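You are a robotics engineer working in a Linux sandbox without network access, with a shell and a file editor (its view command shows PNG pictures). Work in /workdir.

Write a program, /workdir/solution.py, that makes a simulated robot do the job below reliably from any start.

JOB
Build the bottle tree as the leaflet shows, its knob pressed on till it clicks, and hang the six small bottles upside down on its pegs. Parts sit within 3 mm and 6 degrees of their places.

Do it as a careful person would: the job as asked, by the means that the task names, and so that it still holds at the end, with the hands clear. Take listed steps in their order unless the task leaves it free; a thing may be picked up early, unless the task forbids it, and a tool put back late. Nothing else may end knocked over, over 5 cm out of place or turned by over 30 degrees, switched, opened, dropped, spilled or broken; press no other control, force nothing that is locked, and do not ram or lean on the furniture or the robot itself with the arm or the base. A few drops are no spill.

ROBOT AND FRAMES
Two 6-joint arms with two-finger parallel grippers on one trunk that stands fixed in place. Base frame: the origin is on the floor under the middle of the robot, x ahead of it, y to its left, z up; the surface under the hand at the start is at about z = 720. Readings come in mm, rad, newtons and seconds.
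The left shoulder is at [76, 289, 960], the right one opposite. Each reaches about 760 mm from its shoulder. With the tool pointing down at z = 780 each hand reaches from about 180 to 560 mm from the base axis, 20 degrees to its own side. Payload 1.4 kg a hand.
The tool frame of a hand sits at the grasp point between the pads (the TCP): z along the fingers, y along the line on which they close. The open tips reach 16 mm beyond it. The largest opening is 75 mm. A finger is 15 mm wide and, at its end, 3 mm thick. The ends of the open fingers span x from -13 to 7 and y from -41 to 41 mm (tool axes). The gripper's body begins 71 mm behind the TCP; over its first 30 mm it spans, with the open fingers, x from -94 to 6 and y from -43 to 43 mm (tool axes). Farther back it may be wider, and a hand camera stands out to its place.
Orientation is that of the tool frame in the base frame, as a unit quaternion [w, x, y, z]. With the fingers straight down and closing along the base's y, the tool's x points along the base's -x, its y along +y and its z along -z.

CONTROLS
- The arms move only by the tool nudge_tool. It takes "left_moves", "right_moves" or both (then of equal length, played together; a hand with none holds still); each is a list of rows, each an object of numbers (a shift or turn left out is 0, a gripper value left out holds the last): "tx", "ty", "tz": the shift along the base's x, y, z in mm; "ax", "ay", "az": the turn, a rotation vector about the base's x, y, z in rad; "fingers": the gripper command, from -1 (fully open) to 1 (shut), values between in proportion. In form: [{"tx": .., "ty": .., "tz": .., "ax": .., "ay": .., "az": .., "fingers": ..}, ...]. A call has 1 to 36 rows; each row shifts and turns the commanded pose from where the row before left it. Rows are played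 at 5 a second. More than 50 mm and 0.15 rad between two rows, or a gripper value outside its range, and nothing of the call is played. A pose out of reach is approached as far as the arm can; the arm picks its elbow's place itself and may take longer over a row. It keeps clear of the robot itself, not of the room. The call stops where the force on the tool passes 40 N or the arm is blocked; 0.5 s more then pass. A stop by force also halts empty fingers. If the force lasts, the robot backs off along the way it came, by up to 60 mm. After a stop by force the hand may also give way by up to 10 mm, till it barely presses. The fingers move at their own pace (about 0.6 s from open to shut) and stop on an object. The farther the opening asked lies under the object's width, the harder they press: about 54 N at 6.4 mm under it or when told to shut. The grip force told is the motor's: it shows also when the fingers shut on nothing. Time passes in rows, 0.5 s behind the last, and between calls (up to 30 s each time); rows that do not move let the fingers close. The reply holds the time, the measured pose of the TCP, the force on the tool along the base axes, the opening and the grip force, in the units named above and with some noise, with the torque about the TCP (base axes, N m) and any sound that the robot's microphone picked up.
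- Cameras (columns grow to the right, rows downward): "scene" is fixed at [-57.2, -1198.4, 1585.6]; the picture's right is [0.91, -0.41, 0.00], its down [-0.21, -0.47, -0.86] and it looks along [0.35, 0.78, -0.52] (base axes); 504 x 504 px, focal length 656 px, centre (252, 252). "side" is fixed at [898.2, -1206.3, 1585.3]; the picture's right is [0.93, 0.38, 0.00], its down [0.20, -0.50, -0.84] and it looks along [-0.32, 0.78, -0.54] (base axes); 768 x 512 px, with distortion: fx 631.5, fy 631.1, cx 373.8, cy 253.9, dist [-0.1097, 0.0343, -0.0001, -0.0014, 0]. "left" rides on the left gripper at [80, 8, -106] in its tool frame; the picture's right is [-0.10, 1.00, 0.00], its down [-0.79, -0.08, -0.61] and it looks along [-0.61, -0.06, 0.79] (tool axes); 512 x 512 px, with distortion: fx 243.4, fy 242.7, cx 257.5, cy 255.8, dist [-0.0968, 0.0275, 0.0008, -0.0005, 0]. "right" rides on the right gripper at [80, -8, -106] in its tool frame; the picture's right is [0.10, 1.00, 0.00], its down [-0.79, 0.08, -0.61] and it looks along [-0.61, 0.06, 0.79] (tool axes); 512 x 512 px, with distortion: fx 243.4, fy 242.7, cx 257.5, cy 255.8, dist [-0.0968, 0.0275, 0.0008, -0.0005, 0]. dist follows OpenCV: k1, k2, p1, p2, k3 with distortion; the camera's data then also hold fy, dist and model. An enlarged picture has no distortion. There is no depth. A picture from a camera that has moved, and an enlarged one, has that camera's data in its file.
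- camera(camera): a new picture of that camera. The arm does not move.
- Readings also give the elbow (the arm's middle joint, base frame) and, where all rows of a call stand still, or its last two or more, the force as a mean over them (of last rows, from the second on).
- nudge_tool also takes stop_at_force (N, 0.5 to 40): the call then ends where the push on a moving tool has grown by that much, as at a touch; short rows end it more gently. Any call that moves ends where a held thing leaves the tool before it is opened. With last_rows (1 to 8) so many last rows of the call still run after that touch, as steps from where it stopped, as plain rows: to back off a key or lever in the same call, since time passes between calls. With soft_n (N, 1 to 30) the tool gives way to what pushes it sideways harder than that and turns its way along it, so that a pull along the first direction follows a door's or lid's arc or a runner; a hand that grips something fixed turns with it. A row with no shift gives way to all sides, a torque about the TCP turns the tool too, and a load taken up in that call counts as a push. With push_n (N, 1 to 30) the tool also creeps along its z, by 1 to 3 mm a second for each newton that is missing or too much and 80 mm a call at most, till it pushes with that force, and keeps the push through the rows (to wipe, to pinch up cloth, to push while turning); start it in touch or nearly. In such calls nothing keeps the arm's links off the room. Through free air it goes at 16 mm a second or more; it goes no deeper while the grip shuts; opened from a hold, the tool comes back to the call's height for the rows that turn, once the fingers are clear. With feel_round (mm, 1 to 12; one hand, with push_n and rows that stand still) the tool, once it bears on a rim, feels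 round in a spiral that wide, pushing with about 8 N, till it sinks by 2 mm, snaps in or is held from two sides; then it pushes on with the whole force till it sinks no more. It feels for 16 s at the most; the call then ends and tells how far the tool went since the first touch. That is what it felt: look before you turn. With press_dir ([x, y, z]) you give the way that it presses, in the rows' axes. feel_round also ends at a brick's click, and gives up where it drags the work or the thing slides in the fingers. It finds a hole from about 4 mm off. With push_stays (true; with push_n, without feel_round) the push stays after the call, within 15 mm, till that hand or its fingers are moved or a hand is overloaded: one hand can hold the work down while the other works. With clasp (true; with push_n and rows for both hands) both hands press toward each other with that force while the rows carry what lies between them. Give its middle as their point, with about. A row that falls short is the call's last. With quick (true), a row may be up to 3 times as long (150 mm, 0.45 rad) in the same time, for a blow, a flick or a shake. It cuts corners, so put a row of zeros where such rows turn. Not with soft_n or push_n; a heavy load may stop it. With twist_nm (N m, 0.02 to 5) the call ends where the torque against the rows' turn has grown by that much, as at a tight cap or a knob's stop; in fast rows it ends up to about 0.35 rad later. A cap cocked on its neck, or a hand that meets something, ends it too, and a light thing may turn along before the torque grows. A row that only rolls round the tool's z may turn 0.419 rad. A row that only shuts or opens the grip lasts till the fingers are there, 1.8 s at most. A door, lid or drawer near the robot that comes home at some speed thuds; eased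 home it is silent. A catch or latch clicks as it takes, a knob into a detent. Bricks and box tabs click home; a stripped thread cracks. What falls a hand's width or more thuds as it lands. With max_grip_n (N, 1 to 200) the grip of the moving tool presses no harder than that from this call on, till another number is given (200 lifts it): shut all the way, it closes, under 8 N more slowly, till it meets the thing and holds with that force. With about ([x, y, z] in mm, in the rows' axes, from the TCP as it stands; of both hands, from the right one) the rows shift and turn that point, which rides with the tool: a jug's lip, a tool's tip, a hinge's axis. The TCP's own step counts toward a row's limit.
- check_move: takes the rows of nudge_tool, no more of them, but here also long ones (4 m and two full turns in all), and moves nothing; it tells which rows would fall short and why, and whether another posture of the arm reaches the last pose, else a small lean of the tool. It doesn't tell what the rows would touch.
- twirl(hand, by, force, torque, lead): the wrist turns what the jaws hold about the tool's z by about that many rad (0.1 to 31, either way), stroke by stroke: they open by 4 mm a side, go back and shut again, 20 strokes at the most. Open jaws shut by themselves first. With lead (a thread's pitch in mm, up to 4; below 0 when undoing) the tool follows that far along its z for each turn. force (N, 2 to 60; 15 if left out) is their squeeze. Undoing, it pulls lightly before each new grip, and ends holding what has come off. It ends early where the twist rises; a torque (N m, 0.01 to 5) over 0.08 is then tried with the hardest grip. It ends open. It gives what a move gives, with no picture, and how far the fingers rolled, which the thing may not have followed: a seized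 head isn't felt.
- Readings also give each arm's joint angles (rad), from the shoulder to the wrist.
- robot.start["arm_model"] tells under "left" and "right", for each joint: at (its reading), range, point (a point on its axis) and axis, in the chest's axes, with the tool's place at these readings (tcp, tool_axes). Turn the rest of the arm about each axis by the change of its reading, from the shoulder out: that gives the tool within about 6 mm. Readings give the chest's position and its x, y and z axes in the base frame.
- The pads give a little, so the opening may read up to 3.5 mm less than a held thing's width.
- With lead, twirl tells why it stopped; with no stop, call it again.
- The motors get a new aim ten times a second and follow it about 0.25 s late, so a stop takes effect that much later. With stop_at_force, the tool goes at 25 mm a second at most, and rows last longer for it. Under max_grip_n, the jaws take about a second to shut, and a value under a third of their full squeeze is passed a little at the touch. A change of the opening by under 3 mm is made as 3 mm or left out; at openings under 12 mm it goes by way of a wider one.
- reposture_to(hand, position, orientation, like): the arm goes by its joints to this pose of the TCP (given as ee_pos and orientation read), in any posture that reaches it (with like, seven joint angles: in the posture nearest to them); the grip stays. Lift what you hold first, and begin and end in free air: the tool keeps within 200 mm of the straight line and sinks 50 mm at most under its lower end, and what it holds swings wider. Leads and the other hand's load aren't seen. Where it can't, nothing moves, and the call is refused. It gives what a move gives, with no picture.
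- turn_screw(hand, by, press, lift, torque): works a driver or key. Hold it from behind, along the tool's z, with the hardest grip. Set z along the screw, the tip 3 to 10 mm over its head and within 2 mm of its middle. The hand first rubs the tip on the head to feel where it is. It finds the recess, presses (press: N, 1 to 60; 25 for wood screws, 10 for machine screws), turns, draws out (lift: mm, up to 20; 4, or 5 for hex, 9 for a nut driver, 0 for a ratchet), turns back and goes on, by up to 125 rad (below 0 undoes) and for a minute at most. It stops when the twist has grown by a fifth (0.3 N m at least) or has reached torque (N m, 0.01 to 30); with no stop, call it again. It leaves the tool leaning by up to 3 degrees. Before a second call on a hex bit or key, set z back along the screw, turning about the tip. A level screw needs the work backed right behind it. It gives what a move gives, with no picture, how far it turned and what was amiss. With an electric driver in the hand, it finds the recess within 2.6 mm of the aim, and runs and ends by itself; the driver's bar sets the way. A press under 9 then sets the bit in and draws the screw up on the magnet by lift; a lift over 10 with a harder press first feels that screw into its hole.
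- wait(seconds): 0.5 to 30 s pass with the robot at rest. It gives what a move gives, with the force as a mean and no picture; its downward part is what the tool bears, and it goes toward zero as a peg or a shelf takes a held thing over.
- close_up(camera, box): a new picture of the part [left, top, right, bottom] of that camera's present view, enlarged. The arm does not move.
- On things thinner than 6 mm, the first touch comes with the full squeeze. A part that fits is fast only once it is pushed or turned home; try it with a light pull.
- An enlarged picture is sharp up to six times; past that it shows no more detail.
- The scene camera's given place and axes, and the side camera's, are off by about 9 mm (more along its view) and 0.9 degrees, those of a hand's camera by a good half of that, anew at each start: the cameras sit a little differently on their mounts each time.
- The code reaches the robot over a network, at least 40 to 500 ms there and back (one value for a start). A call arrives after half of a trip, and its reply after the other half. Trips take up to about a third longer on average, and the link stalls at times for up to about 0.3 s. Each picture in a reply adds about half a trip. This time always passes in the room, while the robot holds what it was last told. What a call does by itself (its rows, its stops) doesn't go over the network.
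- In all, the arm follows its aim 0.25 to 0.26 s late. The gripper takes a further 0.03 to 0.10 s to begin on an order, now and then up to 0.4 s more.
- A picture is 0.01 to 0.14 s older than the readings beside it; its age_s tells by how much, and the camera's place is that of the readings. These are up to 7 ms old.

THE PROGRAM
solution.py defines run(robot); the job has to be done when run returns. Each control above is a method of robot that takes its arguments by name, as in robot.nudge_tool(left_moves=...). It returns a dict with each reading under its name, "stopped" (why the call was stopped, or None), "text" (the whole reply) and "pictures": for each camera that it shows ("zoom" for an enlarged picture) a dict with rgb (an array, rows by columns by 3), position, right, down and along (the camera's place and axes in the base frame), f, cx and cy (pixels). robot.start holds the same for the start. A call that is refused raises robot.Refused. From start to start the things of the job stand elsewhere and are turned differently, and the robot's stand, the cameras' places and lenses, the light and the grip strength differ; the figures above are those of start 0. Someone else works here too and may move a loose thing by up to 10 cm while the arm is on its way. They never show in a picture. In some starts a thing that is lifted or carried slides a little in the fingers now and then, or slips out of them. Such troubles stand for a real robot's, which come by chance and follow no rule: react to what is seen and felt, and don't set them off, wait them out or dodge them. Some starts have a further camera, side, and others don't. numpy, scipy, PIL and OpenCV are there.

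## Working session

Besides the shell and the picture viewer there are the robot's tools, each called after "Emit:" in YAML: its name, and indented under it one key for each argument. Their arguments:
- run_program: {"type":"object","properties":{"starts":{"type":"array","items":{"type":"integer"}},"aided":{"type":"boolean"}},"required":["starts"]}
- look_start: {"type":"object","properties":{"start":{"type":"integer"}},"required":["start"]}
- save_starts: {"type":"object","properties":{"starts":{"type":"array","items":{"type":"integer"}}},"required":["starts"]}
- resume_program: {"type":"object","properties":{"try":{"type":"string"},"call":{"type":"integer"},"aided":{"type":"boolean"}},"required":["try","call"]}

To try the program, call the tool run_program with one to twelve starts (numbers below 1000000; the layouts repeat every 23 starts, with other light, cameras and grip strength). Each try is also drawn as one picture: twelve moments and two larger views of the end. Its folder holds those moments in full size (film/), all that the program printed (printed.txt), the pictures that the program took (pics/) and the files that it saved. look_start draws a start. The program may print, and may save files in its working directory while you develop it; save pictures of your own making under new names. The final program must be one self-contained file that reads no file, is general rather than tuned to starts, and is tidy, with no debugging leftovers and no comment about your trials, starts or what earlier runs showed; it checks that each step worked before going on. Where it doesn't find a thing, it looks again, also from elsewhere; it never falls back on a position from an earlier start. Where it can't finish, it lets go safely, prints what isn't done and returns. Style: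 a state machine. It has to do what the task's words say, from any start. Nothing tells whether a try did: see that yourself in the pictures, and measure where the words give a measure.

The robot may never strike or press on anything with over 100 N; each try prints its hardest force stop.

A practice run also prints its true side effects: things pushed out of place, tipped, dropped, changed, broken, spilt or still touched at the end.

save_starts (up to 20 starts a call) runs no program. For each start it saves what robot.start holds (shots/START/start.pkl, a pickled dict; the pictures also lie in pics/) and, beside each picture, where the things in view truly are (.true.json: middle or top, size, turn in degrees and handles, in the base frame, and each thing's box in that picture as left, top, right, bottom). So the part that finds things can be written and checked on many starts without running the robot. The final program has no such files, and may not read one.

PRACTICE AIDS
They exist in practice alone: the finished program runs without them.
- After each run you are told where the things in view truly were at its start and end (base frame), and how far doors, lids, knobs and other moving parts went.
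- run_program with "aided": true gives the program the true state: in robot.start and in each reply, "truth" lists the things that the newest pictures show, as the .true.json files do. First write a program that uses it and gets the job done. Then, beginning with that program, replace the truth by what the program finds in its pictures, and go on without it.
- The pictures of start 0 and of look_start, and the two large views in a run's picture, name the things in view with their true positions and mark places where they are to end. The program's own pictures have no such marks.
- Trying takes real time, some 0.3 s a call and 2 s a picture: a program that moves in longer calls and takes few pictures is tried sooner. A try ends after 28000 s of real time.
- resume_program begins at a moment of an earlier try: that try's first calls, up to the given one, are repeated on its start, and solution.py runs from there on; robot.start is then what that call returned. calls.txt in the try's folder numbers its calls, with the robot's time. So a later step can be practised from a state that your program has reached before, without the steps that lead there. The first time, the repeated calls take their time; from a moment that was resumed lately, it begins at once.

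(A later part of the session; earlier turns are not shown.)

```bash
cd /workdir; cat src/5_eyes.py src/6_arms.py
```

```text
HAND_CAMERA_DOUBT = spread(2.5, 2.5, 6.5, 0.007, 0.007, 0.005)
FIXED_CAMERA_DOUBT = spread(5, 5, 12, 0.012, 0.012, 0.01)
NEST_DOUBT = spread(0.3, 0.3, 0.3, 0.005, 0.005, 0.001)
GOOD_FIT, FAIR_FIT, POOR_FIT, NO_FIT = 0.7, 0.55, 0.45, 0.3
NO_TRIAL = (0, None, [])
LOW, WORK_MIDDLE, WORK_HALF = 45.0, (490, 0, TABLE), (190, 520, 1)
HIDEOUTS = {(TIER, FOOT): [*(spin(2, np.arange(7) * 52 * DEG)[:, :3, 0] * 80 + TRAY_FLOOR * UP), COLUMN_TOP * UP],
            (KNOB, TIER): [TIER_TOP * UP], (KNOB, HOLDER): [(-33, 0, 38), (33, 0, 38)],
            (PEG, HOLDER): [(-33, 0, 38), (33, 0, 38)]}


def table_doubt(shape, T, across, yaw):
    """Doubt about a thing that rests on the table at T, in its own frame."""
    upright = T[2, 2] > 0.99
    give = (0.2, 0.001) if upright else (2.0, 0.06)
    to_body = adjoint(pose(T[:3, :3].T, shape.middle * (0, 0, 1)))
    turn = yaw if shape.period or not upright else 0.001
    return to_body @ spread(across, across, give[0], give[1], give[1], turn) @ to_body.T


def grip_doubt(part, slide, turn):
    """Doubt about a part between the pads, in its own frame: it can slide and turn in their plane."""
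    to_part = adjoint(inverse(part.local))
    return to_part @ spread(slide, slide / 12, slide, turn / 12, turn, turn / 12) @ to_part.T


def is_hung(body):
    """Hung bottles show through one another, so they make poor landmarks."""
    return body.shape is BOTTLE and isinstance(body.parent, Body)


class Eyes:
    """Takes pictures and keeps the belief in line with them."""

    def __init__(self, robot, arms):
        self.robot, self.arms, self.belief = robot, arms, arms.belief
        self.cameras, self.mounts, self.wide = {}, {}, {}
        for name, picture in robot.start['pictures'].items():
            if name in SIDE:
                self.mounts[name] = inverse(read_pose(name, robot.start)) @ picture_pose(picture)
                self.cameras[name] = self.belief.add(None, self.mounts[name], HAND_CAMERA_DOUBT, name)
            else:
                self.cameras[name] = self.belief.add(None, picture_pose(picture), FIXED_CAMERA_DOUBT)
            self.wide[name] = View(name, picture, arms.postures())
        self.fixed = [name for name in self.cameras if name not in SIDE]

    def view_of(self, name, picture):
        postures = self.arms.postures()
        if name in SIDE:
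            q = joints_for(name, picture_pose(picture) @ inverse(self.mounts[name]))[0]
            postures[name] = replace(postures[name], q=q)
        return View(name, picture, postures, self.wide[name].grey)

    def picture(self, name):
        return self.view_of(name, self.robot.camera(camera=name)['pictures'][name])

    def close_up(self, name, points, margin):
        """An enlarged picture of the points and so many mm around them; None if they are not in view."""
        wide = self.wide[name]
        seen = carry(inverse(self.belief.pose(self.cameras[name])), np.atleast_2d(points))
        seen = seen[wide.shows(seen)]
        if not len(seen):
            return None
        pixels = wide.pixels(seen)
        half = np.ptp(pixels, axis=0).max() / 2 + margin * wide.focal[0] / norm(seen).min()
        half = np.clip(half, wide.size[1] / 12, wide.size[1] / 2 - 2)
        middle = np.clip((pixels.min(0) + pixels.max(0)) / 2, half + 1, wide.size - half - 1)
        box = [int(edge) for edge in np.r_[middle - half, middle + half]]
        return self.view_of(name, self.robot.close_up(camera=name, box=box)['pictures']['zoom'])

    def blockers(self, view, without=None):
        belief = self.belief
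        found = [(body.shape, belief.pose(body)) for body in belief.things() if body is not without]
        for hand, tool in belief.tools.items():
            half = view.postures[hand].opening / 2
            found += [(FINGERS[side], tool @ shift(y=side * half)) for side in (-1, 1)] + [(PALM, tool)]
            camera = PALM_BALLS[PALM_BALLS[:, 0] > (200 if hand == view.camera else 0)]
            found.append((Balls(arm_balls(hand, belief.joints[hand], camera)), HERE))
        back = inverse(belief.pose(self.cameras[view.camera]))
        return [(shape, back @ T) for shape, T in found]

    def sight(self, view, body):
        """The view, where it should show a thing, and what may hide that."""
        self.belief.visit(view.postures)
        return view, self.belief.relation(self.cameras[view.camera], body)[0], self.blockers(view, body)

    def match_body(self, view, body, extra=0):
        _, T, blockers = self.sight(view, body)
        return match(view, body.shape, T, self.belief.doubt(self.cameras[view.camera], body) + extra, blockers)

    def take_in(self, view, body, fit):
        self.belief.fuse(self.cameras[view.camera], body, fit.T, fit.information, fit.pull)

    def match_fingers(self, view):
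        """The open fingers in a hand's own picture tell how its camera sits."""
        camera = self.cameras[view.camera]
        fit = match(view, OPEN_FINGERS, inverse(camera.local), self.belief.doubt(camera, view.camera), [])
        if fit and fit.quality > GOOD_FIT:
            self.belief.fuse(camera, view.camera, fit.T, fit.information, fit.pull)

    def wander(self, body):
        """How a thing may have moved a little without the robot's knowing."""
        if body.parent is None:
            return table_doubt(body.shape, body.local, 9, 0.08)
        return grip_doubt(body, 6, 0.1) if body.parent in SIDE else spread(0.5, 0.5, 8, 0.015, 0.015, 0.015)

    def observe(self, view, bodies, restless=()):
        """Corrects the belief by a picture; tells for each body that is in view whether it was there.

        A restless body that does not fit where it is believed to be is sought around that place.
        """
        result = {}
        for body in bodies if view else ():
            fit = self.match_body(view, body)
            if fit is None:
                continue
            if body in restless and (fit.quality < 0.85 or fit.surprise > 16):
                moved = self.match_body(view, body, self.wander(body))
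                if moved and moved.quality > POOR_FIT + 0.15 and (
                        moved.quality - fit.quality + 0.006 * (fit.surprise - moved.surprise) > 0.12):
                    self.belief.loosen(body, self.wander(body))
                    fit = moved
            if fit.quality > POOR_FIT and fit.surprise < 45:
                self.take_in(view, body, fit)
                body.misses = 0
            elif fit.weight > 25 and (fit.quality < NO_FIT or body.shape is not PEG):
                body.misses += 1
            result[body] = fit
        self.arms.report()
        return result

    def look(self, camera, *bodies):
        """A whole picture, in which the loose things and these may have moved."""
        things = [body for body in self.belief.things() if body in bodies or not is_hung(body)]
        restless = [body for body in things if body.parent is None or (body in bodies and body.parent not in SIDE)]
        return self.observe(self.picture(camera), things, restless)

    def look_closely(self, camera, body, margin, bodies):
        ends = carry(self.belief.pose(body), [(0, 0, 0), 2 * body.shape.middle * UP])
        return self.observe(self.close_up(camera, ends, margin), bodies)

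    def all_round(self):
        return [self.picture(camera) for camera in self.cameras]

    def unexplained(self, view, colour):
        """The view's pose, and a mask of its pixels that show neither the robot nor a known thing.

        What is low and of another colour does not count, since a part can lie on it.
        """
        self.belief.visit(view.postures)
        T, blockers = self.belief.pose(self.cameras[view.camera]), self.blockers(view)
        columns, rows = view.size // 4
        rays = view.rays((np.mgrid[:rows, :columns].reshape(2, -1).T[:, ::-1] + 0.5) * view.size / (columns, rows) - 0.5)
        low = rays * (TABLE + LOW - T[2, 3]) / np.minimum(rays @ T[2, :3], -0.01)[:, None]
        free = ~(hidden(low, blockers) | hidden(5000 * rays, coloured(blockers, colour))).reshape(rows, columns)
        free = cv2.resize(free.astype(np.float32), tuple(int(side) for side in view.size))
        return view, T, cv2.erode(free, np.ones((3, 3)))

    def is_free(self, shape, T, but, share):
        """Whether the known things leave room there for that share of the shape's thickness."""
        others = [carry_solids(self.belief.pose(body), body.shape.solids)
                  for body in self.belief.things() if body is not but]
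        middles, halves = shape.solids[:, :3], shape.solids[:, 3:6] * shape.solids[:, 8:]
        core = carry(T, np.vstack([middles - 0.7 * halves, middles, middles + 0.7 * halves]))
        return not others or distances(core, np.vstack(others)).min() > share * shape.solids[:, 6].min()

    def best_yaw(self, shape, fits):
        """The turn about z that explains the fitted views best."""
        yaws = np.arange(-shape.period / 2, shape.period / 2, 5 * DEG)
        scores = np.zeros(len(yaws))
        for view, fit, blockers in fits:
            outlines = [Outline(view, shape, fit.T @ spin(2, yaw), blockers) for yaw in yaws]
            scores += [line.count and line.scores(np.zeros((1, 6)), 1)[0] * fit.weight for line in outlines]
        return yaws[scores.argmax()]

    def fits(self, body, views):
        return [(view, fit, self.blockers(view, body)) for view in views if (fit := self.match_body(view, body))]

    @staticmethod
    def agreement(fits):
        """Quality and colour of the fits in several views, taken together."""
        weights = np.array([min(fit.weight, 60) for _, fit, _ in fits] + [8])
        return weights @ ([(fit.quality, fit.colour) for _, fit, _ in fits] + [(0, 0)]) / weights.sum()

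    def settle(self, body, views, boldness=1):
        """If two or more views agree that a thing is a little way off, believes it to be there."""
        before, doubt = body.local, self.wander(body)
        quality = self.agreement(fits := self.fits(body, views))[0]
        if len(fits) > 1 and min(fit.quality - fit.surprise / 200 for _, fit, _ in fits) < 0.8:
            self.shuffle(body, views, doubt * boldness ** 2)
            fits = self.fits(body, views)
            if self.agreement(fits)[0] > quality + 0.05 and sum(fit.quality > FAIR_FIT for _, fit, _ in fits) > 1:
                self.belief.loosen(body, doubt / 16)
            else:
                body.local = before
        self.arms.report()

    def shuffle(self, body, views, doubt):
        """Moves a thing, within the doubt, to where it fits all the views best."""
        sights = [self.sight(view, body) for view in views]
        body.local = body.local @ pose_of_step(search_widely(body.shape, doubt, sights))

    def confirm(self, body, views):
        """Whether the views show a thing about where it is believed to be; None if they cannot see there."""
        for boldness in (1, 3) if body.parent in SIDE else (1,):
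            self.settle(body, views, boldness)
        quality, colour = self.agreement(fits := self.fits(body, views))
        if body.shape is BOTTLE and body.parent:
            seen = any(fit.quality > GOOD_FIT and fit.colour > 0.2 for _, fit, _ in fits)
        else:
            seen = quality > NO_FIT if body.shape is PEG and body.parent else quality > POOR_FIT and colour > 0.3
        for view in views if seen and not is_hung(body) else ():
            self.observe(view, [body])
        self.arms.report()
        return seen if fits else None

    def find(self, body, views, nests, may_lie):
        """Seeks a thing in what the views show besides the known things.

        nests: places for it in other things; may_lie: whether it can have fallen.
        """
        belief = self.belief
        riders = [rider for rider in belief.riders(body) if rider is not body]
        before = body.parent, body.local, body.known
        for absent in (body, *riders):
            absent.known = False
        best = NO_TRIAL
        for trial in self.trials(body, views, nests, may_lie):
            best = max(best, trial, key=lambda option: option[0])
            if best[0] > GOOD_FIT - 0.05:
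                break
        found = best[0] > FAIR_FIT
        if found:
            belief.put(body, *best[1])
            for view in best[2]:
                self.observe(view, [body])
        else:
            belief.put(body, *before[:2], NEST_DOUBT)
            body.known = before[2]
        for rider in riders:
            rider.known = True
        if riders and found:
            self.settle_turn(body, riders, views)
        self.arms.report()
        return found

    def trials(self, body, views, nests, may_lie):
        """Tries the nests, then where the thing may stand, then in close-ups where it may lie."""
        shape = body.shape
        evidence = [self.unexplained(view, shape.colour) for view in views]
        for parent, local in nests:
            yield self.try_place(body, parent, local, NEST_DOUBT, views)
        for _, T in scan(evidence, shape, HERE)[:8]:
            T = shift(z=self.floor_at(T[:3, 3])) @ T
            yield self.try_place(body, None, T, table_doubt(shape, T, 12 if shape is FOOT else 5, 0.1), views)
        if may_lie:
            for hand in SIDE:
                self.look(hand)
            for spot in self.spots(shape, evidence):
                yield self.try_spot(body, spot)

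    def floor_at(self, point):
        return TRAY_FLOOR * any(norm((foot.local[:3, 3] - point)[:2]) < TRAY for foot in self.belief.things(FOOT))

    def spots(self, shape, evidence):
        """Where a fallen part may be: where its colour shows, where it would not show, or on top of things."""
        peaks = [(score, np.r_[carry(T, shape.middle * UP)[:2], TABLE])
                 for rest in shape.falls for score, T in scan(evidence, shape, rest)]
        spots = []
        for _, spot in sorted(peaks, key=lambda peak: -peak[0] * (1 + (np.abs(peak[1] - WORK_MIDDLE) < WORK_HALF).all())):
            if len(spots) < 5 and all(norm(spot - other) > TUMBLE_REACH for other in spots):
                spots.append(spot)
        for thing in self.belief.things():
            spots += [carry(self.belief.pose(thing), place) for place in HIDEOUTS.get((shape, thing.shape), ())]
        return spots

    def try_spot(self, body, spot):
        shape, belief = body.shape, self.belief
        self.arms.report()
        views = [view for camera in self.cameras if (view := self.close_up(camera, spot + 20 * UP, shape.radius + 50))]
        poses = tumble(shape, spot, [(view, belief.pose(self.cameras[view.camera])) for view in views])
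        to_middle = adjoint(shift(z=shape.middle[2]))
        doubt = to_middle @ spread(4, 4, 4, 0.16, 0.16, 0.16 if shape.period else 0.001) @ to_middle.T
        trials = [NO_TRIAL]
        for T in [T for T in poses[:80] if self.is_free(shape, T, None, 0)][:8]:
            belief.put(body, None, T, doubt)
            self.shuffle(body, views, doubt)
            trials.append(self.try_place(body, None, body.local, doubt / 6, views))
        return max(trials, key=lambda trial: trial[0])

    def try_place(self, body, parent, local, doubt, views):
        """How well a thing fits about there, the place at which it does, and the views, best first."""
        shape, upright = body.shape, local[2, 2] > 0.99
        body.known = False
        if not self.is_free(shape, self.belief.pose(parent) @ local, parent, 0.7 if upright else 0.3):
            return NO_TRIAL
        self.belief.put(body, parent, local, doubt)
        fits = sorted(self.fits(body, views), key=lambda entry: -entry[1].quality * min(entry[1].weight, 60))
        quality, colour = self.agreement(fits)
        body.known = False
        if quality > FAIR_FIT and shape in (FOOT, TIER) and upright:
            local = local @ spin(2, self.best_yaw(shape, fits))
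        if not upright:
            witnesses = sum(fit.quality > FAIR_FIT and fit.weight > 25 for _, fit, _ in fits)
            quality = quality * (witnesses > 1) - 0.1 * (shape is PEG) - sum(fit.surprise for _, fit, _ in fits) / 2000
        return quality * (colour > 0.4 or shape is PEG), (parent, local, doubt), [view for view, _, _ in fits]

    def settle_turn(self, body, riders, views):
        """Of the turns in which a thing looks the same, takes the one that fits what it carries."""
        start, scores = body.local, {}
        for turn in np.arange(0, 2 * np.pi - 0.01, body.shape.period):
            body.local = start @ spin(2, turn)
            scores[turn] = sum(self.agreement(self.fits(rider, views))[0] for rider in riders)
        T = start @ spin(2, max(scores, key=scores.get))
        self.belief.put(body, None, T, table_doubt(body.shape, T, 3, 0.03))
        for view in views:
            self.observe(view, [body])
# ----------------------------------------------------------------------------------------- arms

class Setback(Exception):
    """A step did not go as planned; the weight tells how much of the job's patience that uses up."""

    def __init__(self, text, weight=1):
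        super().__init__(text)
        self.weight = weight


ROW_KEYS = ('tx', 'ty', 'tz', 'ax', 'ay', 'az')
ROW_LIMIT, ROWS_A_CALL = (49.0, 0.148), 36
BRISK, CAREFUL, SLOW = (42.0, 0.125), (18.0, 0.08), (7.0, 0.04)
STIFFNESS = np.array([80.0, 80.0, 80.0, 10.0, 10.0, 10.0])
FRICTION = np.array([0.0, 0.16, 0.16, 0.055, 0.06, 0.075])
IDLE_BAND = np.array([0.0075, 0.0085, 0.0085, 0.022, 0.0185, 0.018])
SWING = np.array([0.001, 0.003, 0.008, 0.005, 0.001, 0.001])
STEP_SCATTER = np.array([0.0025, 0.006, 0.007, 0.007, 0.004, 0.004])
BACKLASH, ASTRAY = 0.0023, 0.075
JOINT_SETS = (np.arange(64)[:, None] >> np.arange(6)) % 2


def tool_steps(hand, path):
    """Shift and turn of the tool, in the base's axes, between neighbours on a path of joint angles."""
    T = tool_pose(hand, path)
    turns = Rotation.from_matrix(T[1:, :3, :3] @ np.swapaxes(T[:-1, :3, :3], 1, 2)).as_rotvec()
    return np.hstack([np.diff(T[:, :3, 3], axis=0), turns])


def duration(steps, speed):
    return np.maximum(norm(steps[:, :3]) / speed[0], norm(steps[:, 3:]) / speed[1])


def paced(hand, corners, speed):
    """A point for each row along a path through the corners, easing in and out."""
    path = np.vstack([np.linspace(a, b, 12) for a, b in zip(corners, corners[1:])])
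    rows = np.maximum(duration(tool_steps(hand, path), speed), np.abs(np.diff(path, axis=0)).max(1) / 0.16)
    along = np.r_[0, np.cumsum(rows + 1e-9)]
    count = np.arange(1, int(along[-1]) + 4)
    pace = np.cumsum(np.minimum(np.minimum(count, count[::-1]) / 2.5, 1))
    return np.column_stack([np.interp(pace / pace[-1] * along[-1], along, joint) for joint in path.T])


class Arm:
    """One arm in the joint angles of its readings.

    A joint comes to rest short of its aim, by a droop and by a friction band against its way,
    which is narrower after a sudden step. Both are learned from the moves and added to the aims.
    """

    def __init__(self, arms, hand):
        self.arms, self.hand = arms, hand
        self.q = joints_for(hand, read_pose(hand, arms.reply))[0]
        self.aim, self.aim_known = self.q, False
        self.sense, self.droop, self.droop_here = np.zeros((3, 6))
        self.band, self.load = IDLE_BAND, 0.0

    @property
    def opening(self):
        return self.arms.reply[self.hand + '_gripper_width']

    @property
    def grip(self):
        return self.arms.reply[self.hand + '_grip_force']

    def read(self):
        q = joints_for(self.hand, read_pose(self.hand, self.arms.reply))[0]
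        self.sense = np.clip(self.sense + (q - self.q) / BACKLASH, -1, 1)
        self.q = q

    def push_aims(self, q, force, point):
        """What to add to the aims for a force in N at a point."""
        return np.r_[force, np.cross(point, force)] @ joint_steps(self.hand, q) / 1000 / STIFFNESS

    def local_droop(self, q):
        return self.droop_here * np.exp(-np.abs(q - self.q).max() / 0.3)

    def aims_for(self, q, way):
        band = self.band + FRICTION * np.abs(gravity_torques(self.hand, q, self.load)) / STIFFNESS
        lift = self.push_aims(q, 9.81 * self.load * UP, tool_pose(self.hand, q)[:3, 3])
        return q + self.droop + self.local_droop(q) + way * band + lift

    def play(self, aims, opening=None):
        """Sends the aims as rows; a stop raises a Setback."""
        rows = []
        for aim in np.clip(aims, JOINT_LOW, JOINT_HIGH):
            count = 1
            while duration(steps := tool_steps(self.hand, np.linspace(self.aim, aim, count + 1)), ROW_LIMIT).max() > 1:
                count += 1
            rows += [dict(zip(ROW_KEYS, map(float, step))) for step in steps]
            self.aim = aim
        if opening is not None:
            rows[0]['fingers'] = float(1 - 2 * opening / OPEN)
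        self.aim_known = False
        for first in range(0, len(rows), ROWS_A_CALL):
            reply = self.arms.call('nudge_tool', **{self.hand + '_moves': rows[first:first + ROWS_A_CALL]})
            if reply['stopped']:
                raise Setback(f'the {self.hand} arm stopped: {reply["stopped"]}')
        self.aim_known = True

    def follow(self, path, opening=None, free=True, extra=0):
        """Moves through the points of a path, one a row; extra is added to their aims."""
        way = np.clip((path[min(2, len(path) - 1)] - self.q) / 0.001, -1, 1)
        aims = [self.aims_for(self.q, 0.8 * way)]
        for before, q, more in zip([self.q, *path], path, np.broadcast_to(extra, np.shape(path))):
            way = np.clip(way + (q - before) / 0.001, -1, 1)
            aims.append(self.aims_for(q, way) + more - way * SWING * (len(path) == 1))
        far = np.abs(path - self.q).max() > 0.05
        self.droop_here = self.local_droop(path[-1])
        self.play(aims, opening)
        if free and np.abs(path[-1] - self.q).max() > ASTRAY:
            self.aim_known = False
            raise Setback(f'the {self.hand} arm did not get where it was sent')
        if free:
            short = np.clip(path[-1] - self.q, -0.02, 0.02) * (np.abs(way) == 1)
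            self.droop, self.droop_here = self.droop + 0.04 * short, self.droop_here + 0.25 * short
            self.band = np.clip(self.band + 0.05 * short * way, 0.3 * IDLE_BAND, 2.5 * IDLE_BAND)
            if far:
                self.sense = np.where(np.abs(way) == 1, way, self.sense)
                self.arms.report()

    def relax(self):
        """Takes off whatever force the aims put on the work."""
        self.play(np.linspace(self.aim, self.aims_for(self.q, 0), 3)[1:])

    def set_fingers(self, opening):
        self.play([self.aim], opening)
        for _ in range(3):
            before = self.opening
            if abs(before - opening) < 2 or (before > opening and self.grip > 20):
                break
            self.play([self.aim])
            if abs(self.opening - before) < 0.5:
                break

    def jump_to(self, q):
        """Goes to q by the robot's own motion, after which the aim is known again."""
        self.aim = np.clip(self.aims_for(q, 0), JOINT_LOW, JOINT_HIGH)
        T = tool_pose(self.hand, self.aim)
        x, y, z, w = map(float, Rotation.from_matrix(T[:3, :3]).as_quat())
        reply = self.arms.call('reposture_to', hand=self.hand, position=T[:3, 3].tolist(), orientation=[w, x, y, z])
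        if reply['stopped']:
            raise Setback(f'the {self.hand} arm stopped: {reply["stopped"]}')
        self.aim_known = True


class Arms(dict):
    """Both arms, the last reply of the robot, and the belief that follows its readings."""

    def __init__(self, robot):
        super().__init__()
        self.robot, self.reply, self.heard = robot, robot.start, ''
        self.update({hand: Arm(self, hand) for hand in SIDE})
        self.belief = Belief(self.postures())

    def call(self, control, **arguments):
        try:
            self.reply = getattr(self.robot, control)(**arguments)
        except self.robot.Refused as refusal:
            raise Setback(f'the robot refused a move: {refusal}') from refusal
        self.heard += str(self.reply.get('heard') or '')
        for arm in self.values():
            arm.read()
        self.report()
        return self.reply

    def postures(self):
        return {hand: Posture(arm.q, arm.sense, arm.opening, arm.load) for hand, arm in self.items()}

    def report(self):
        self.belief.visit(self.postures())


class Motion:
    """Moves the arms to true poses, as far as the belief knows them."""

    def __init__(self, arms, planner):
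        self.arms, self.belief, self.planner = arms, arms.belief, planner

    def as_read(self, hand, path):
        arm, belief = self.arms[hand], self.belief
        sense, result = arm.sense, []
        for before, q in zip([belief.joints[hand], *path], path):
            sense = np.clip(sense + (q - before) / BACKLASH, -1, 1)
            result.append(q - belief.error_terms(hand, Posture(q, sense, 0, arm.load)) @ belief.errors[hand])
        return np.array(result)

    @staticmethod
    def joints(hand, poses):
        q, room = joints_for(hand, poses)
        if np.min(room) < -0.06:
            raise Setback(f'the {hand} hand cannot reach there')
        return q

    def travel(self, hand, goal, opening=None):
        arm = self.arms[hand]
        corners = self.planner.way(hand, goal, opening or arm.opening)
        arm.follow(self.as_read(hand, paced(hand, corners, BRISK)), opening)

    def park(self, hand):
        rest = self.planner.rest(hand)
        if np.abs(self.belief.joints[hand] - rest).max() > 0.1:
            self.travel(hand, rest)

    def sweep(self, hand, poses, speed, free=True):
        corners = np.vstack([self.belief.joints[hand], self.joints(hand, poses)])
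        self.arms[hand].follow(self.as_read(hand, paced(hand, corners, speed)), free=free)

    def slide(self, hand, goal, speed, free=True):
        """Moves the tool to a pose in a straight line."""
        start = self.belief.pose(hand)
        step = step_of_pose(inverse(start) @ goal)
        self.sweep(hand, start @ pose_of_step(np.outer(np.linspace(0.2, 1, 5), step)), speed, free)

    def effects(self, hand, frame):
        """How each joint moves a frame that rides on the tool, as a small step in that frame."""
        return adjoint(inverse(self.belief.pose(hand) @ frame)) @ joint_steps(hand, self.belief.joints[hand])

    def trim(self, hand, goal, frame, weights, enough):
        """Nudges a frame that rides on the tool onto a goal, with the joints that step most surely."""
        for attempt in range(6):
            error = weights * step_of_pose(inverse(self.belief.pose(hand) @ frame) @ goal)
            effects = weights[:, None] * self.effects(hand, frame)
            moves = (np.linalg.pinv(effects * JOINT_SETS[:, None], 1e-3) @ error) * JOINT_SETS
            misses = norm(error - moves @ effects.T) ** 2 + 0.5 * JOINT_SETS @ (STEP_SCATTER * norm(effects.T)) ** 2
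            move = moves[(misses + 100 * norm(moves) ** 2).argmin()]
            if norm(error) < enough * (1 + 0.12 * attempt) or not move.any():
                break
            self.arms[hand].follow(self.as_read(hand, [self.belief.joints[hand] + move]))

    def press(self, hand, poses, frame, force):
        """Takes the tool through poses, one a row, while a frame on it bears on the work with a force."""
        arm = self.arms[hand]
        path = self.as_read(hand, self.joints(hand, poses))
        shares = ramp(np.arange(1, len(path) + 1), 0, 2 + norm(force) / 6)
        arm.follow(path, free=False, extra=[arm.push_aims(q, share * force, (tool_pose(hand, q) @ frame)[:3, 3])
                                            for q, share in zip(path, shares)])
        arm.relax()
```

```bash
cd /workdir; cat src/debug.py; cat exp/e4.py; cat exp/r.py; cat tools/lg.sh; cat tmp/o1.txt | tail -2; cat /tmp/bash_jobs.1000/0931c72f978c/rc
```

```text
# ------------------------------------------------------------------------ development only
import os, pickle, time, traceback, sys
np.set_printoptions(precision=1, suppress=True, linewidth=200)
_G = globals()
_LOG = [None]
OVERLAYS = True
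RESUME = None
STOP_AT = None


def log(*a):
    if _LOG[0] is None:
        _LOG[0] = open('log.txt', 'w')
    print(*a, file=_LOG[0], flush=True)


def _named():
    names = {k: v for k, v in _G.items() if isinstance(v, (type, Shape))}
    for s, k in KINDS.items():
        names['kind:' + s.name] = k
        for use in ('fallen', 'fitting', 'standing'):
            for i, hold in enumerate(getattr(k, use)):
                names[f'hold:{s.name}:{use}:{i}'] = hold
    return names


def save_job(job, path):
    ids = {id(v): k for k, v in _named().items()}
    ids[id(job.arms.robot)] = 'robot'

    class P(pickle.Pickler):
        def persistent_id(self, o):
            return ids.get(id(o))
    with open(path, 'wb') as f:
        P(f, 4).dump(job)


def load_job(path, robot):
    names = {**_named(), 'robot': robot}

    class U(pickle.Unpickler):
        def persistent_load(self, k):
            return names[k]
    return U(open(path, 'rb')).load()


View.__getstate__ = lambda s: {**s.__dict__, 'cache': {}}
Arm.droop_here, Job.unchecked = np.zeros(6), False
Planner.failed, Planner.came_by = [], {hand: np.zeros((0, 6)) for hand in SIDE}
STANDARD = ('t:', 'left', 'right', 'chest', 'truth')


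class Tap:
    def __init__(self, robot, first=0):
        self._r, self.start, self.Refused, self.n = robot, robot.start, robot.Refused, first
        self.replies, self.truth, self.last = {0: robot.start}, {}, robot.start

    def __getattr__(self, name):
        f = getattr(self._r, name)

        def call(**kw):
            self.n += 1
            try:
                reply = f(**kw)
            except self.Refused as e:
                log(f'  #{self.n} {name} REFUSED {e}')
                self.replies[self.n] = ('refused', str(e))
                raise
            self.replies[self.n] = {**reply, 'call': (name, kw), 'pictures': {
                k: {a: b for a, b in p.items() if a != 'rgb'} for k, p in reply.get('pictures', {}).items()}}
            if 'left_ee_pos' in reply:
                self.last = reply
                hands = [h for h in SIDE if h + '_moves' in kw or kw.get('hand') == h] or list(SIDE)
                extra = [l[:170] for l in reply['text'].split('\n') if l.strip() and not l.startswith(STANDARD)]
                log(f'  #{self.n} t{reply["t"]:.0f} {name[:5]}', *[
                    f'{h[0]}{len(kw.get(h + "_moves", ()))} p{np.array(reply[h + "_ee_pos"])} F{np.array(reply[h + "_wrist_force"])}'
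                    f' w{reply[h + "_gripper_width"]} g{reply[h + "_grip_force"]}' for h in hands], *extra)
            elif reply.get('truth'):
                self.truth = reply['truth']
            return reply
        return call


def overlay(eyes, view, k=1.0, bodies=None):
    B = eyes.belief
    B.visit(view.postures)
    im = cv2.resize(np.ascontiguousarray(view.rgb[..., ::-1]), None, fx=k, fy=k, interpolation=cv2.INTER_CUBIC)
    for b in bodies or B.things():
        o = Outline(view, b.shape, B.relation(eyes.cameras[view.camera], b)[0], eyes.blockers(view, b))
        for p, pl in zip(o.pixels, o.plain):
            cv2.circle(im, tuple(int(v) for v in ((p + .5) * k - .5) * 16), 11, (0, 255, 255) if pl else (255, 255, 0), -1, cv2.LINE_AA, 4)
    return im


def label(B, b):
    return b.shape.name.split()[-1][:4] + str([x for x in B.bodies if x.shape is b.shape].index(b))


TRUE_NAMES = {'bottle tree foot': FOOT, 'upper tier': TIER, 'top knob': KNOB, 'peg holder': HOLDER,
              'small sauce bottle': BOTTLE, 'draining peg': PEG}


def truth_error(tap, B, b):
    c = carry(B.pose(b), b.shape.middle * UP)
    near = [t for t in tap.truth or () if TRUE_NAMES.get(t['name']) is b.shape]
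    if not near:
        return ''
    e = min((c - t['centre'] for t in near), key=norm)
    return 'e(%.0f,%.0f,%.0f)' % tuple(e)


def patch(cls, name):
    def deco(f):
        old = getattr(cls, name)
        setattr(cls, name, lambda *a, **k: f(old, *a, **k))
    return deco


@patch(Eyes, 'observe')
def _observe(old, self, view, bodies, *a, **k):
    B = self.belief
    before = {b: B.pose(b) for b in bodies}
    result = old(self, view, bodies, *a, **k)
    if view is not None and (len(bodies) > 1 or not view.lens.any() and view.focal[0] != self.wide[view.camera].focal[0]):
        n = self.robot.n
        log(f'  #{n} look {view.camera} f{view.focal[0]:.0f}', *[
            f'{label(B, b)}:q{f.quality:.2f}' + (f's{f.surprise:.0f}' if f.surprise > 8 else '')
            + (f'd{d:.0f}' if (d := norm(carry(B.pose(b), b.shape.middle) - carry(before[b], b.shape.middle))) > 1.5 else '')
            + (truth_error(self.robot, B, b) if b.parent in SIDE or b.shape is FOOT else '')
            for b, f in result.items()])
        if OVERLAYS:
            os.makedirs('ov', exist_ok=True)
            cv2.imwrite(f'ov/{n:03d}.jpg', overlay(self, view, bodies=bodies), [cv2.IMWRITE_JPEG_QUALITY, 92])
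    return result


@patch(Eyes, 'find')
def _find(old, self, body, *a, **k):
    ok = old(self, body, *a, **k)
    T = self.belief.pose(body)
    log('  find', label(self.belief, body), ok, T[:3, 3], 'yaw %.0f up %.2f' % (yaw_of(T) / DEG, T[2, 2]))
    return ok


@patch(Motion, 'trim')
def _trim(old, self, hand, goal, frame, *a, **k):
    def miss():
        return step_of_pose(inverse(goal) @ self.belief.pose(hand) @ frame) * [1, 1, 1, 1 / DEG, 1 / DEG, 1 / DEG]
    before = miss()
    result = old(self, hand, goal, frame, *a, **k)
    log('  trim', before, '->', miss())
    return result


@patch(Job, 'miss')
def _miss(old, self):
    m = old(self)
    text = str(m * [1, 1, 1, 1 / DEG, 1 / DEG, 1 / DEG])
    if text != _G.get('_last_miss'):
        effect = self.belief.doubt(self.fitting.seat.owner, self.part)
        to_tip = adjoint(inverse(self.fitting.seat.kind.tip))
        log('  miss', text, 'sd', np.sqrt(np.diag(to_tip @ effect @ to_tip.T))[:3])
    _G['_last_miss'] = text
    return m


@patch(Motion, 'press')
def _press(old, self, hand, poses, frame, force):
    log(f'  press F{norm(force):.1f} rows {len(poses)} twist {np.ptp(step_of_pose(inverse(poses[-1] @ frame) @ poses @ frame)[:, 5]) / DEG:.0f}')
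    return old(self, hand, poses, frame, force)


@patch(Eyes, 'confirm')
def _confirm(old, self, body, views):
    ok = old(self, body, views)
    log('  confirm', label(self.belief, body), ok)
    return ok


@patch(Setback, '__init__')
def _setback(old, self, text, **k):
    old(self, text, **k)
    log('  !! SETBACK', text)
    SETBACKS.append(text)


SETBACKS = []


def run(robot):
    tap, t0 = Tap(robot, RESUME[1] if RESUME else 0), time.process_time()
    if RESUME:
        job = load_job(f'/workdir/runs/{RESUME[0]}/snap/{RESUME[1]:03d}.pkl', tap)
        state = getattr(job, job.debug_state)
    else:
        job = Job(tap)
        state = job.begin
    os.makedirs('snap', exist_ok=True)
    names = []
    try:
        while state:
            job.debug_state = state.__name__
            if not os.path.exists(f'snap/{tap.n:03d}.pkl'):
                save_job(job, f'snap/{tap.n:03d}.pkl')
            what = ''
            if getattr(job, 'pick', None) and state.__name__ in ('fetch', 'approach'):
                what = f'{job.pick.hand} {label(job.belief, job.pick.part)}'
            log(f'== {state.__name__} @{tap.n} t{tap.last["t"]:.0f} cpu{time.process_time() - t0:.0f}', what)
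            names.append(state.__name__)
            if STOP_AT and STOP_AT(job, names):
                break
            state = job.step(state) if hasattr(job, 'step') else state()
    except Exception:
        log(traceback.format_exc())
        print('ERROR', traceback.format_exc()[-400:])
    finally:
        pickle.dump(tap.replies, open('replies.pkl', 'wb'))
        print(f'calls {tap.n} t {tap.last["t"]:.0f} cpu {time.process_time() - t0:.0f}', {n: names.count(n) for n in ('survey', 'turn', 'fetch', 'enter', 'regrip', 'put_down', 'check')},
              [text[:48] for text in SETBACKS[:8]])
# collects pictures of dropped parts
OVERLAYS = False
DROP = [None]
@patch(Arms, 'call')
def _call(old, self, control, **kw):
    if DROP[0] and control == 'nudge_tool':
        (rows,), (share, opening), DROP[0] = kw.values(), DROP[0], None
        rows[int(share * (len(rows) - 1))]['fingers'] = float(1 - 2 * opening / OPEN)
    return old(self, control, **kw)

def run(robot):
    tap = Tap(robot)
    J = Job(tap); B, P, M, E = J.belief, J.planner, J.motion, J.eyes
    rng = np.random.default_rng(int(abs(robot.start['left_ee_pos'][0]) * 10))
    J.begin()()
    done = []
    for k, (shape, where) in enumerate(((PEG, 'lift'), (BOTTLE, 'way'), (PEG, 'seat'), (TIER, 'way'), (KNOB, 'way'))):
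        try:
            parts = [b for b in B.things(shape)]
            J.pick = pick = P.picks([[p] for p in sorted(parts, key=P.elbow_room)] if shape is BOTTLE else [parts])[0][1]
            if shape is TIER or where == 'seat':
                J.pick, J.fitting = P.route(P.picks([parts]), J.seats[:1] if shape is TIER else J.seats[2:5], np.zeros(1))
                pick = J.pick
            h, part = pick.hand, pick.part
            J.fetch()
            if where == 'lift':
                J.arms[h].set_fingers(pick.hold.opening)
            else:
                if (shape is TIER or where == 'seat') and J.fitting:
                    goal = J.tool_at(J.fitting.seat.kind.depth + STAND_OFF)
                else:
                    to = np.array([400, -150, 830]) if shape is BOTTLE else J.foot.local[:3, 3] + (-40, 0, 230)
                    goals = shift(*to) @ spin(2, np.arange(24) * 15 * DEG) @ inverse(part.local)
                    goal = goals[P.effort(h, goals[:, None])[1].argmin()]
                DROP[0] = (rng.uniform(0.45, 1) if shape in (TIER, PEG) else rng.uniform(0.1, 0.9), pick.hold.opening)
                M.travel(h, M.joints(h, goal))
            J.arms[h].load = 0.0
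            J.lose(part)
            first = E.all_round()
            for hand in (h, OTHER[h]):
                J.go_to_lookout(hand, MORE_LOOKOUTS[0]) or M.park(hand)
            wide, truth = [], []
            for c in E.cameras:
                wide.append(E.picture(c)); truth += [t for t in tap.truth if TRUE_NAMES.get(t['name']) is shape]
            known = [carry(B.pose(b), b.shape.middle * UP) for b in B.things(shape)] + [c for s, c in done if s is shape] + [np.zeros(3)]
            t = max(truth, key=lambda t: min(norm(c - t['centre']) for c in known))
            spot = np.array(t['centre']) + np.r_[rng.uniform(-25, 25, 2), 0]
            close = [v for c in E.cameras if (v := E.close_up(c, spot, shape.radius + 50))]
            done.append((shape, np.array(t['centre'])))
            J.case = dict(part=part, truth=t, spot=spot, first=first, wide=wide, close=close)
            save_job(J, f'job{k}.pkl')
            print(shape.name, np.round(t['centre']), np.round(t['size']), 'r%.0f' % norm((J.foot.local[:3, 3] - t['centre'])[:2]))
        except Exception as e:
            print(k, 'ERR', traceback.format_exc()[-300:])
            try:
                J.recover()
            except Exception:
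                break
def STOP_AT(job, names):
    return len(SETBACKS) >= 12
@patch(Eyes, 'settle')
def _settle(old, self, body, views, *a):
    before = body.local
    old(self, body, views, *a)
    if body.local is not before:
        log('  settled', label(self.belief, body), step_of_pose(inverse(before) @ body.local) * [1, 1, 1, 57, 57, 57])
#!/bin/bash
# lg.sh RUN from to [keep-regex]
sed -n "$2,$3p" /workdir/runs/$1/log.txt | sed -E "s/ (${4:-zzz})[0-9]:q[0-9.sd]+//g; s/ w[0-9.]+ g[0-9.]+//; s/ +/ /g; s/nudge //" | cut -c1-150
9 l. l. l. l. l. l. l. l. l>. r>. r>. l>. r>. T r>. inspect 859 8s
10 l. l. r. r. l. l. l. r. r>. T r>. T T r>. r>. T r>. T r>. inspect 981 18scat: /tmp/bash_jobs.1000/0931c72f978c/rc: No such file or directory
```

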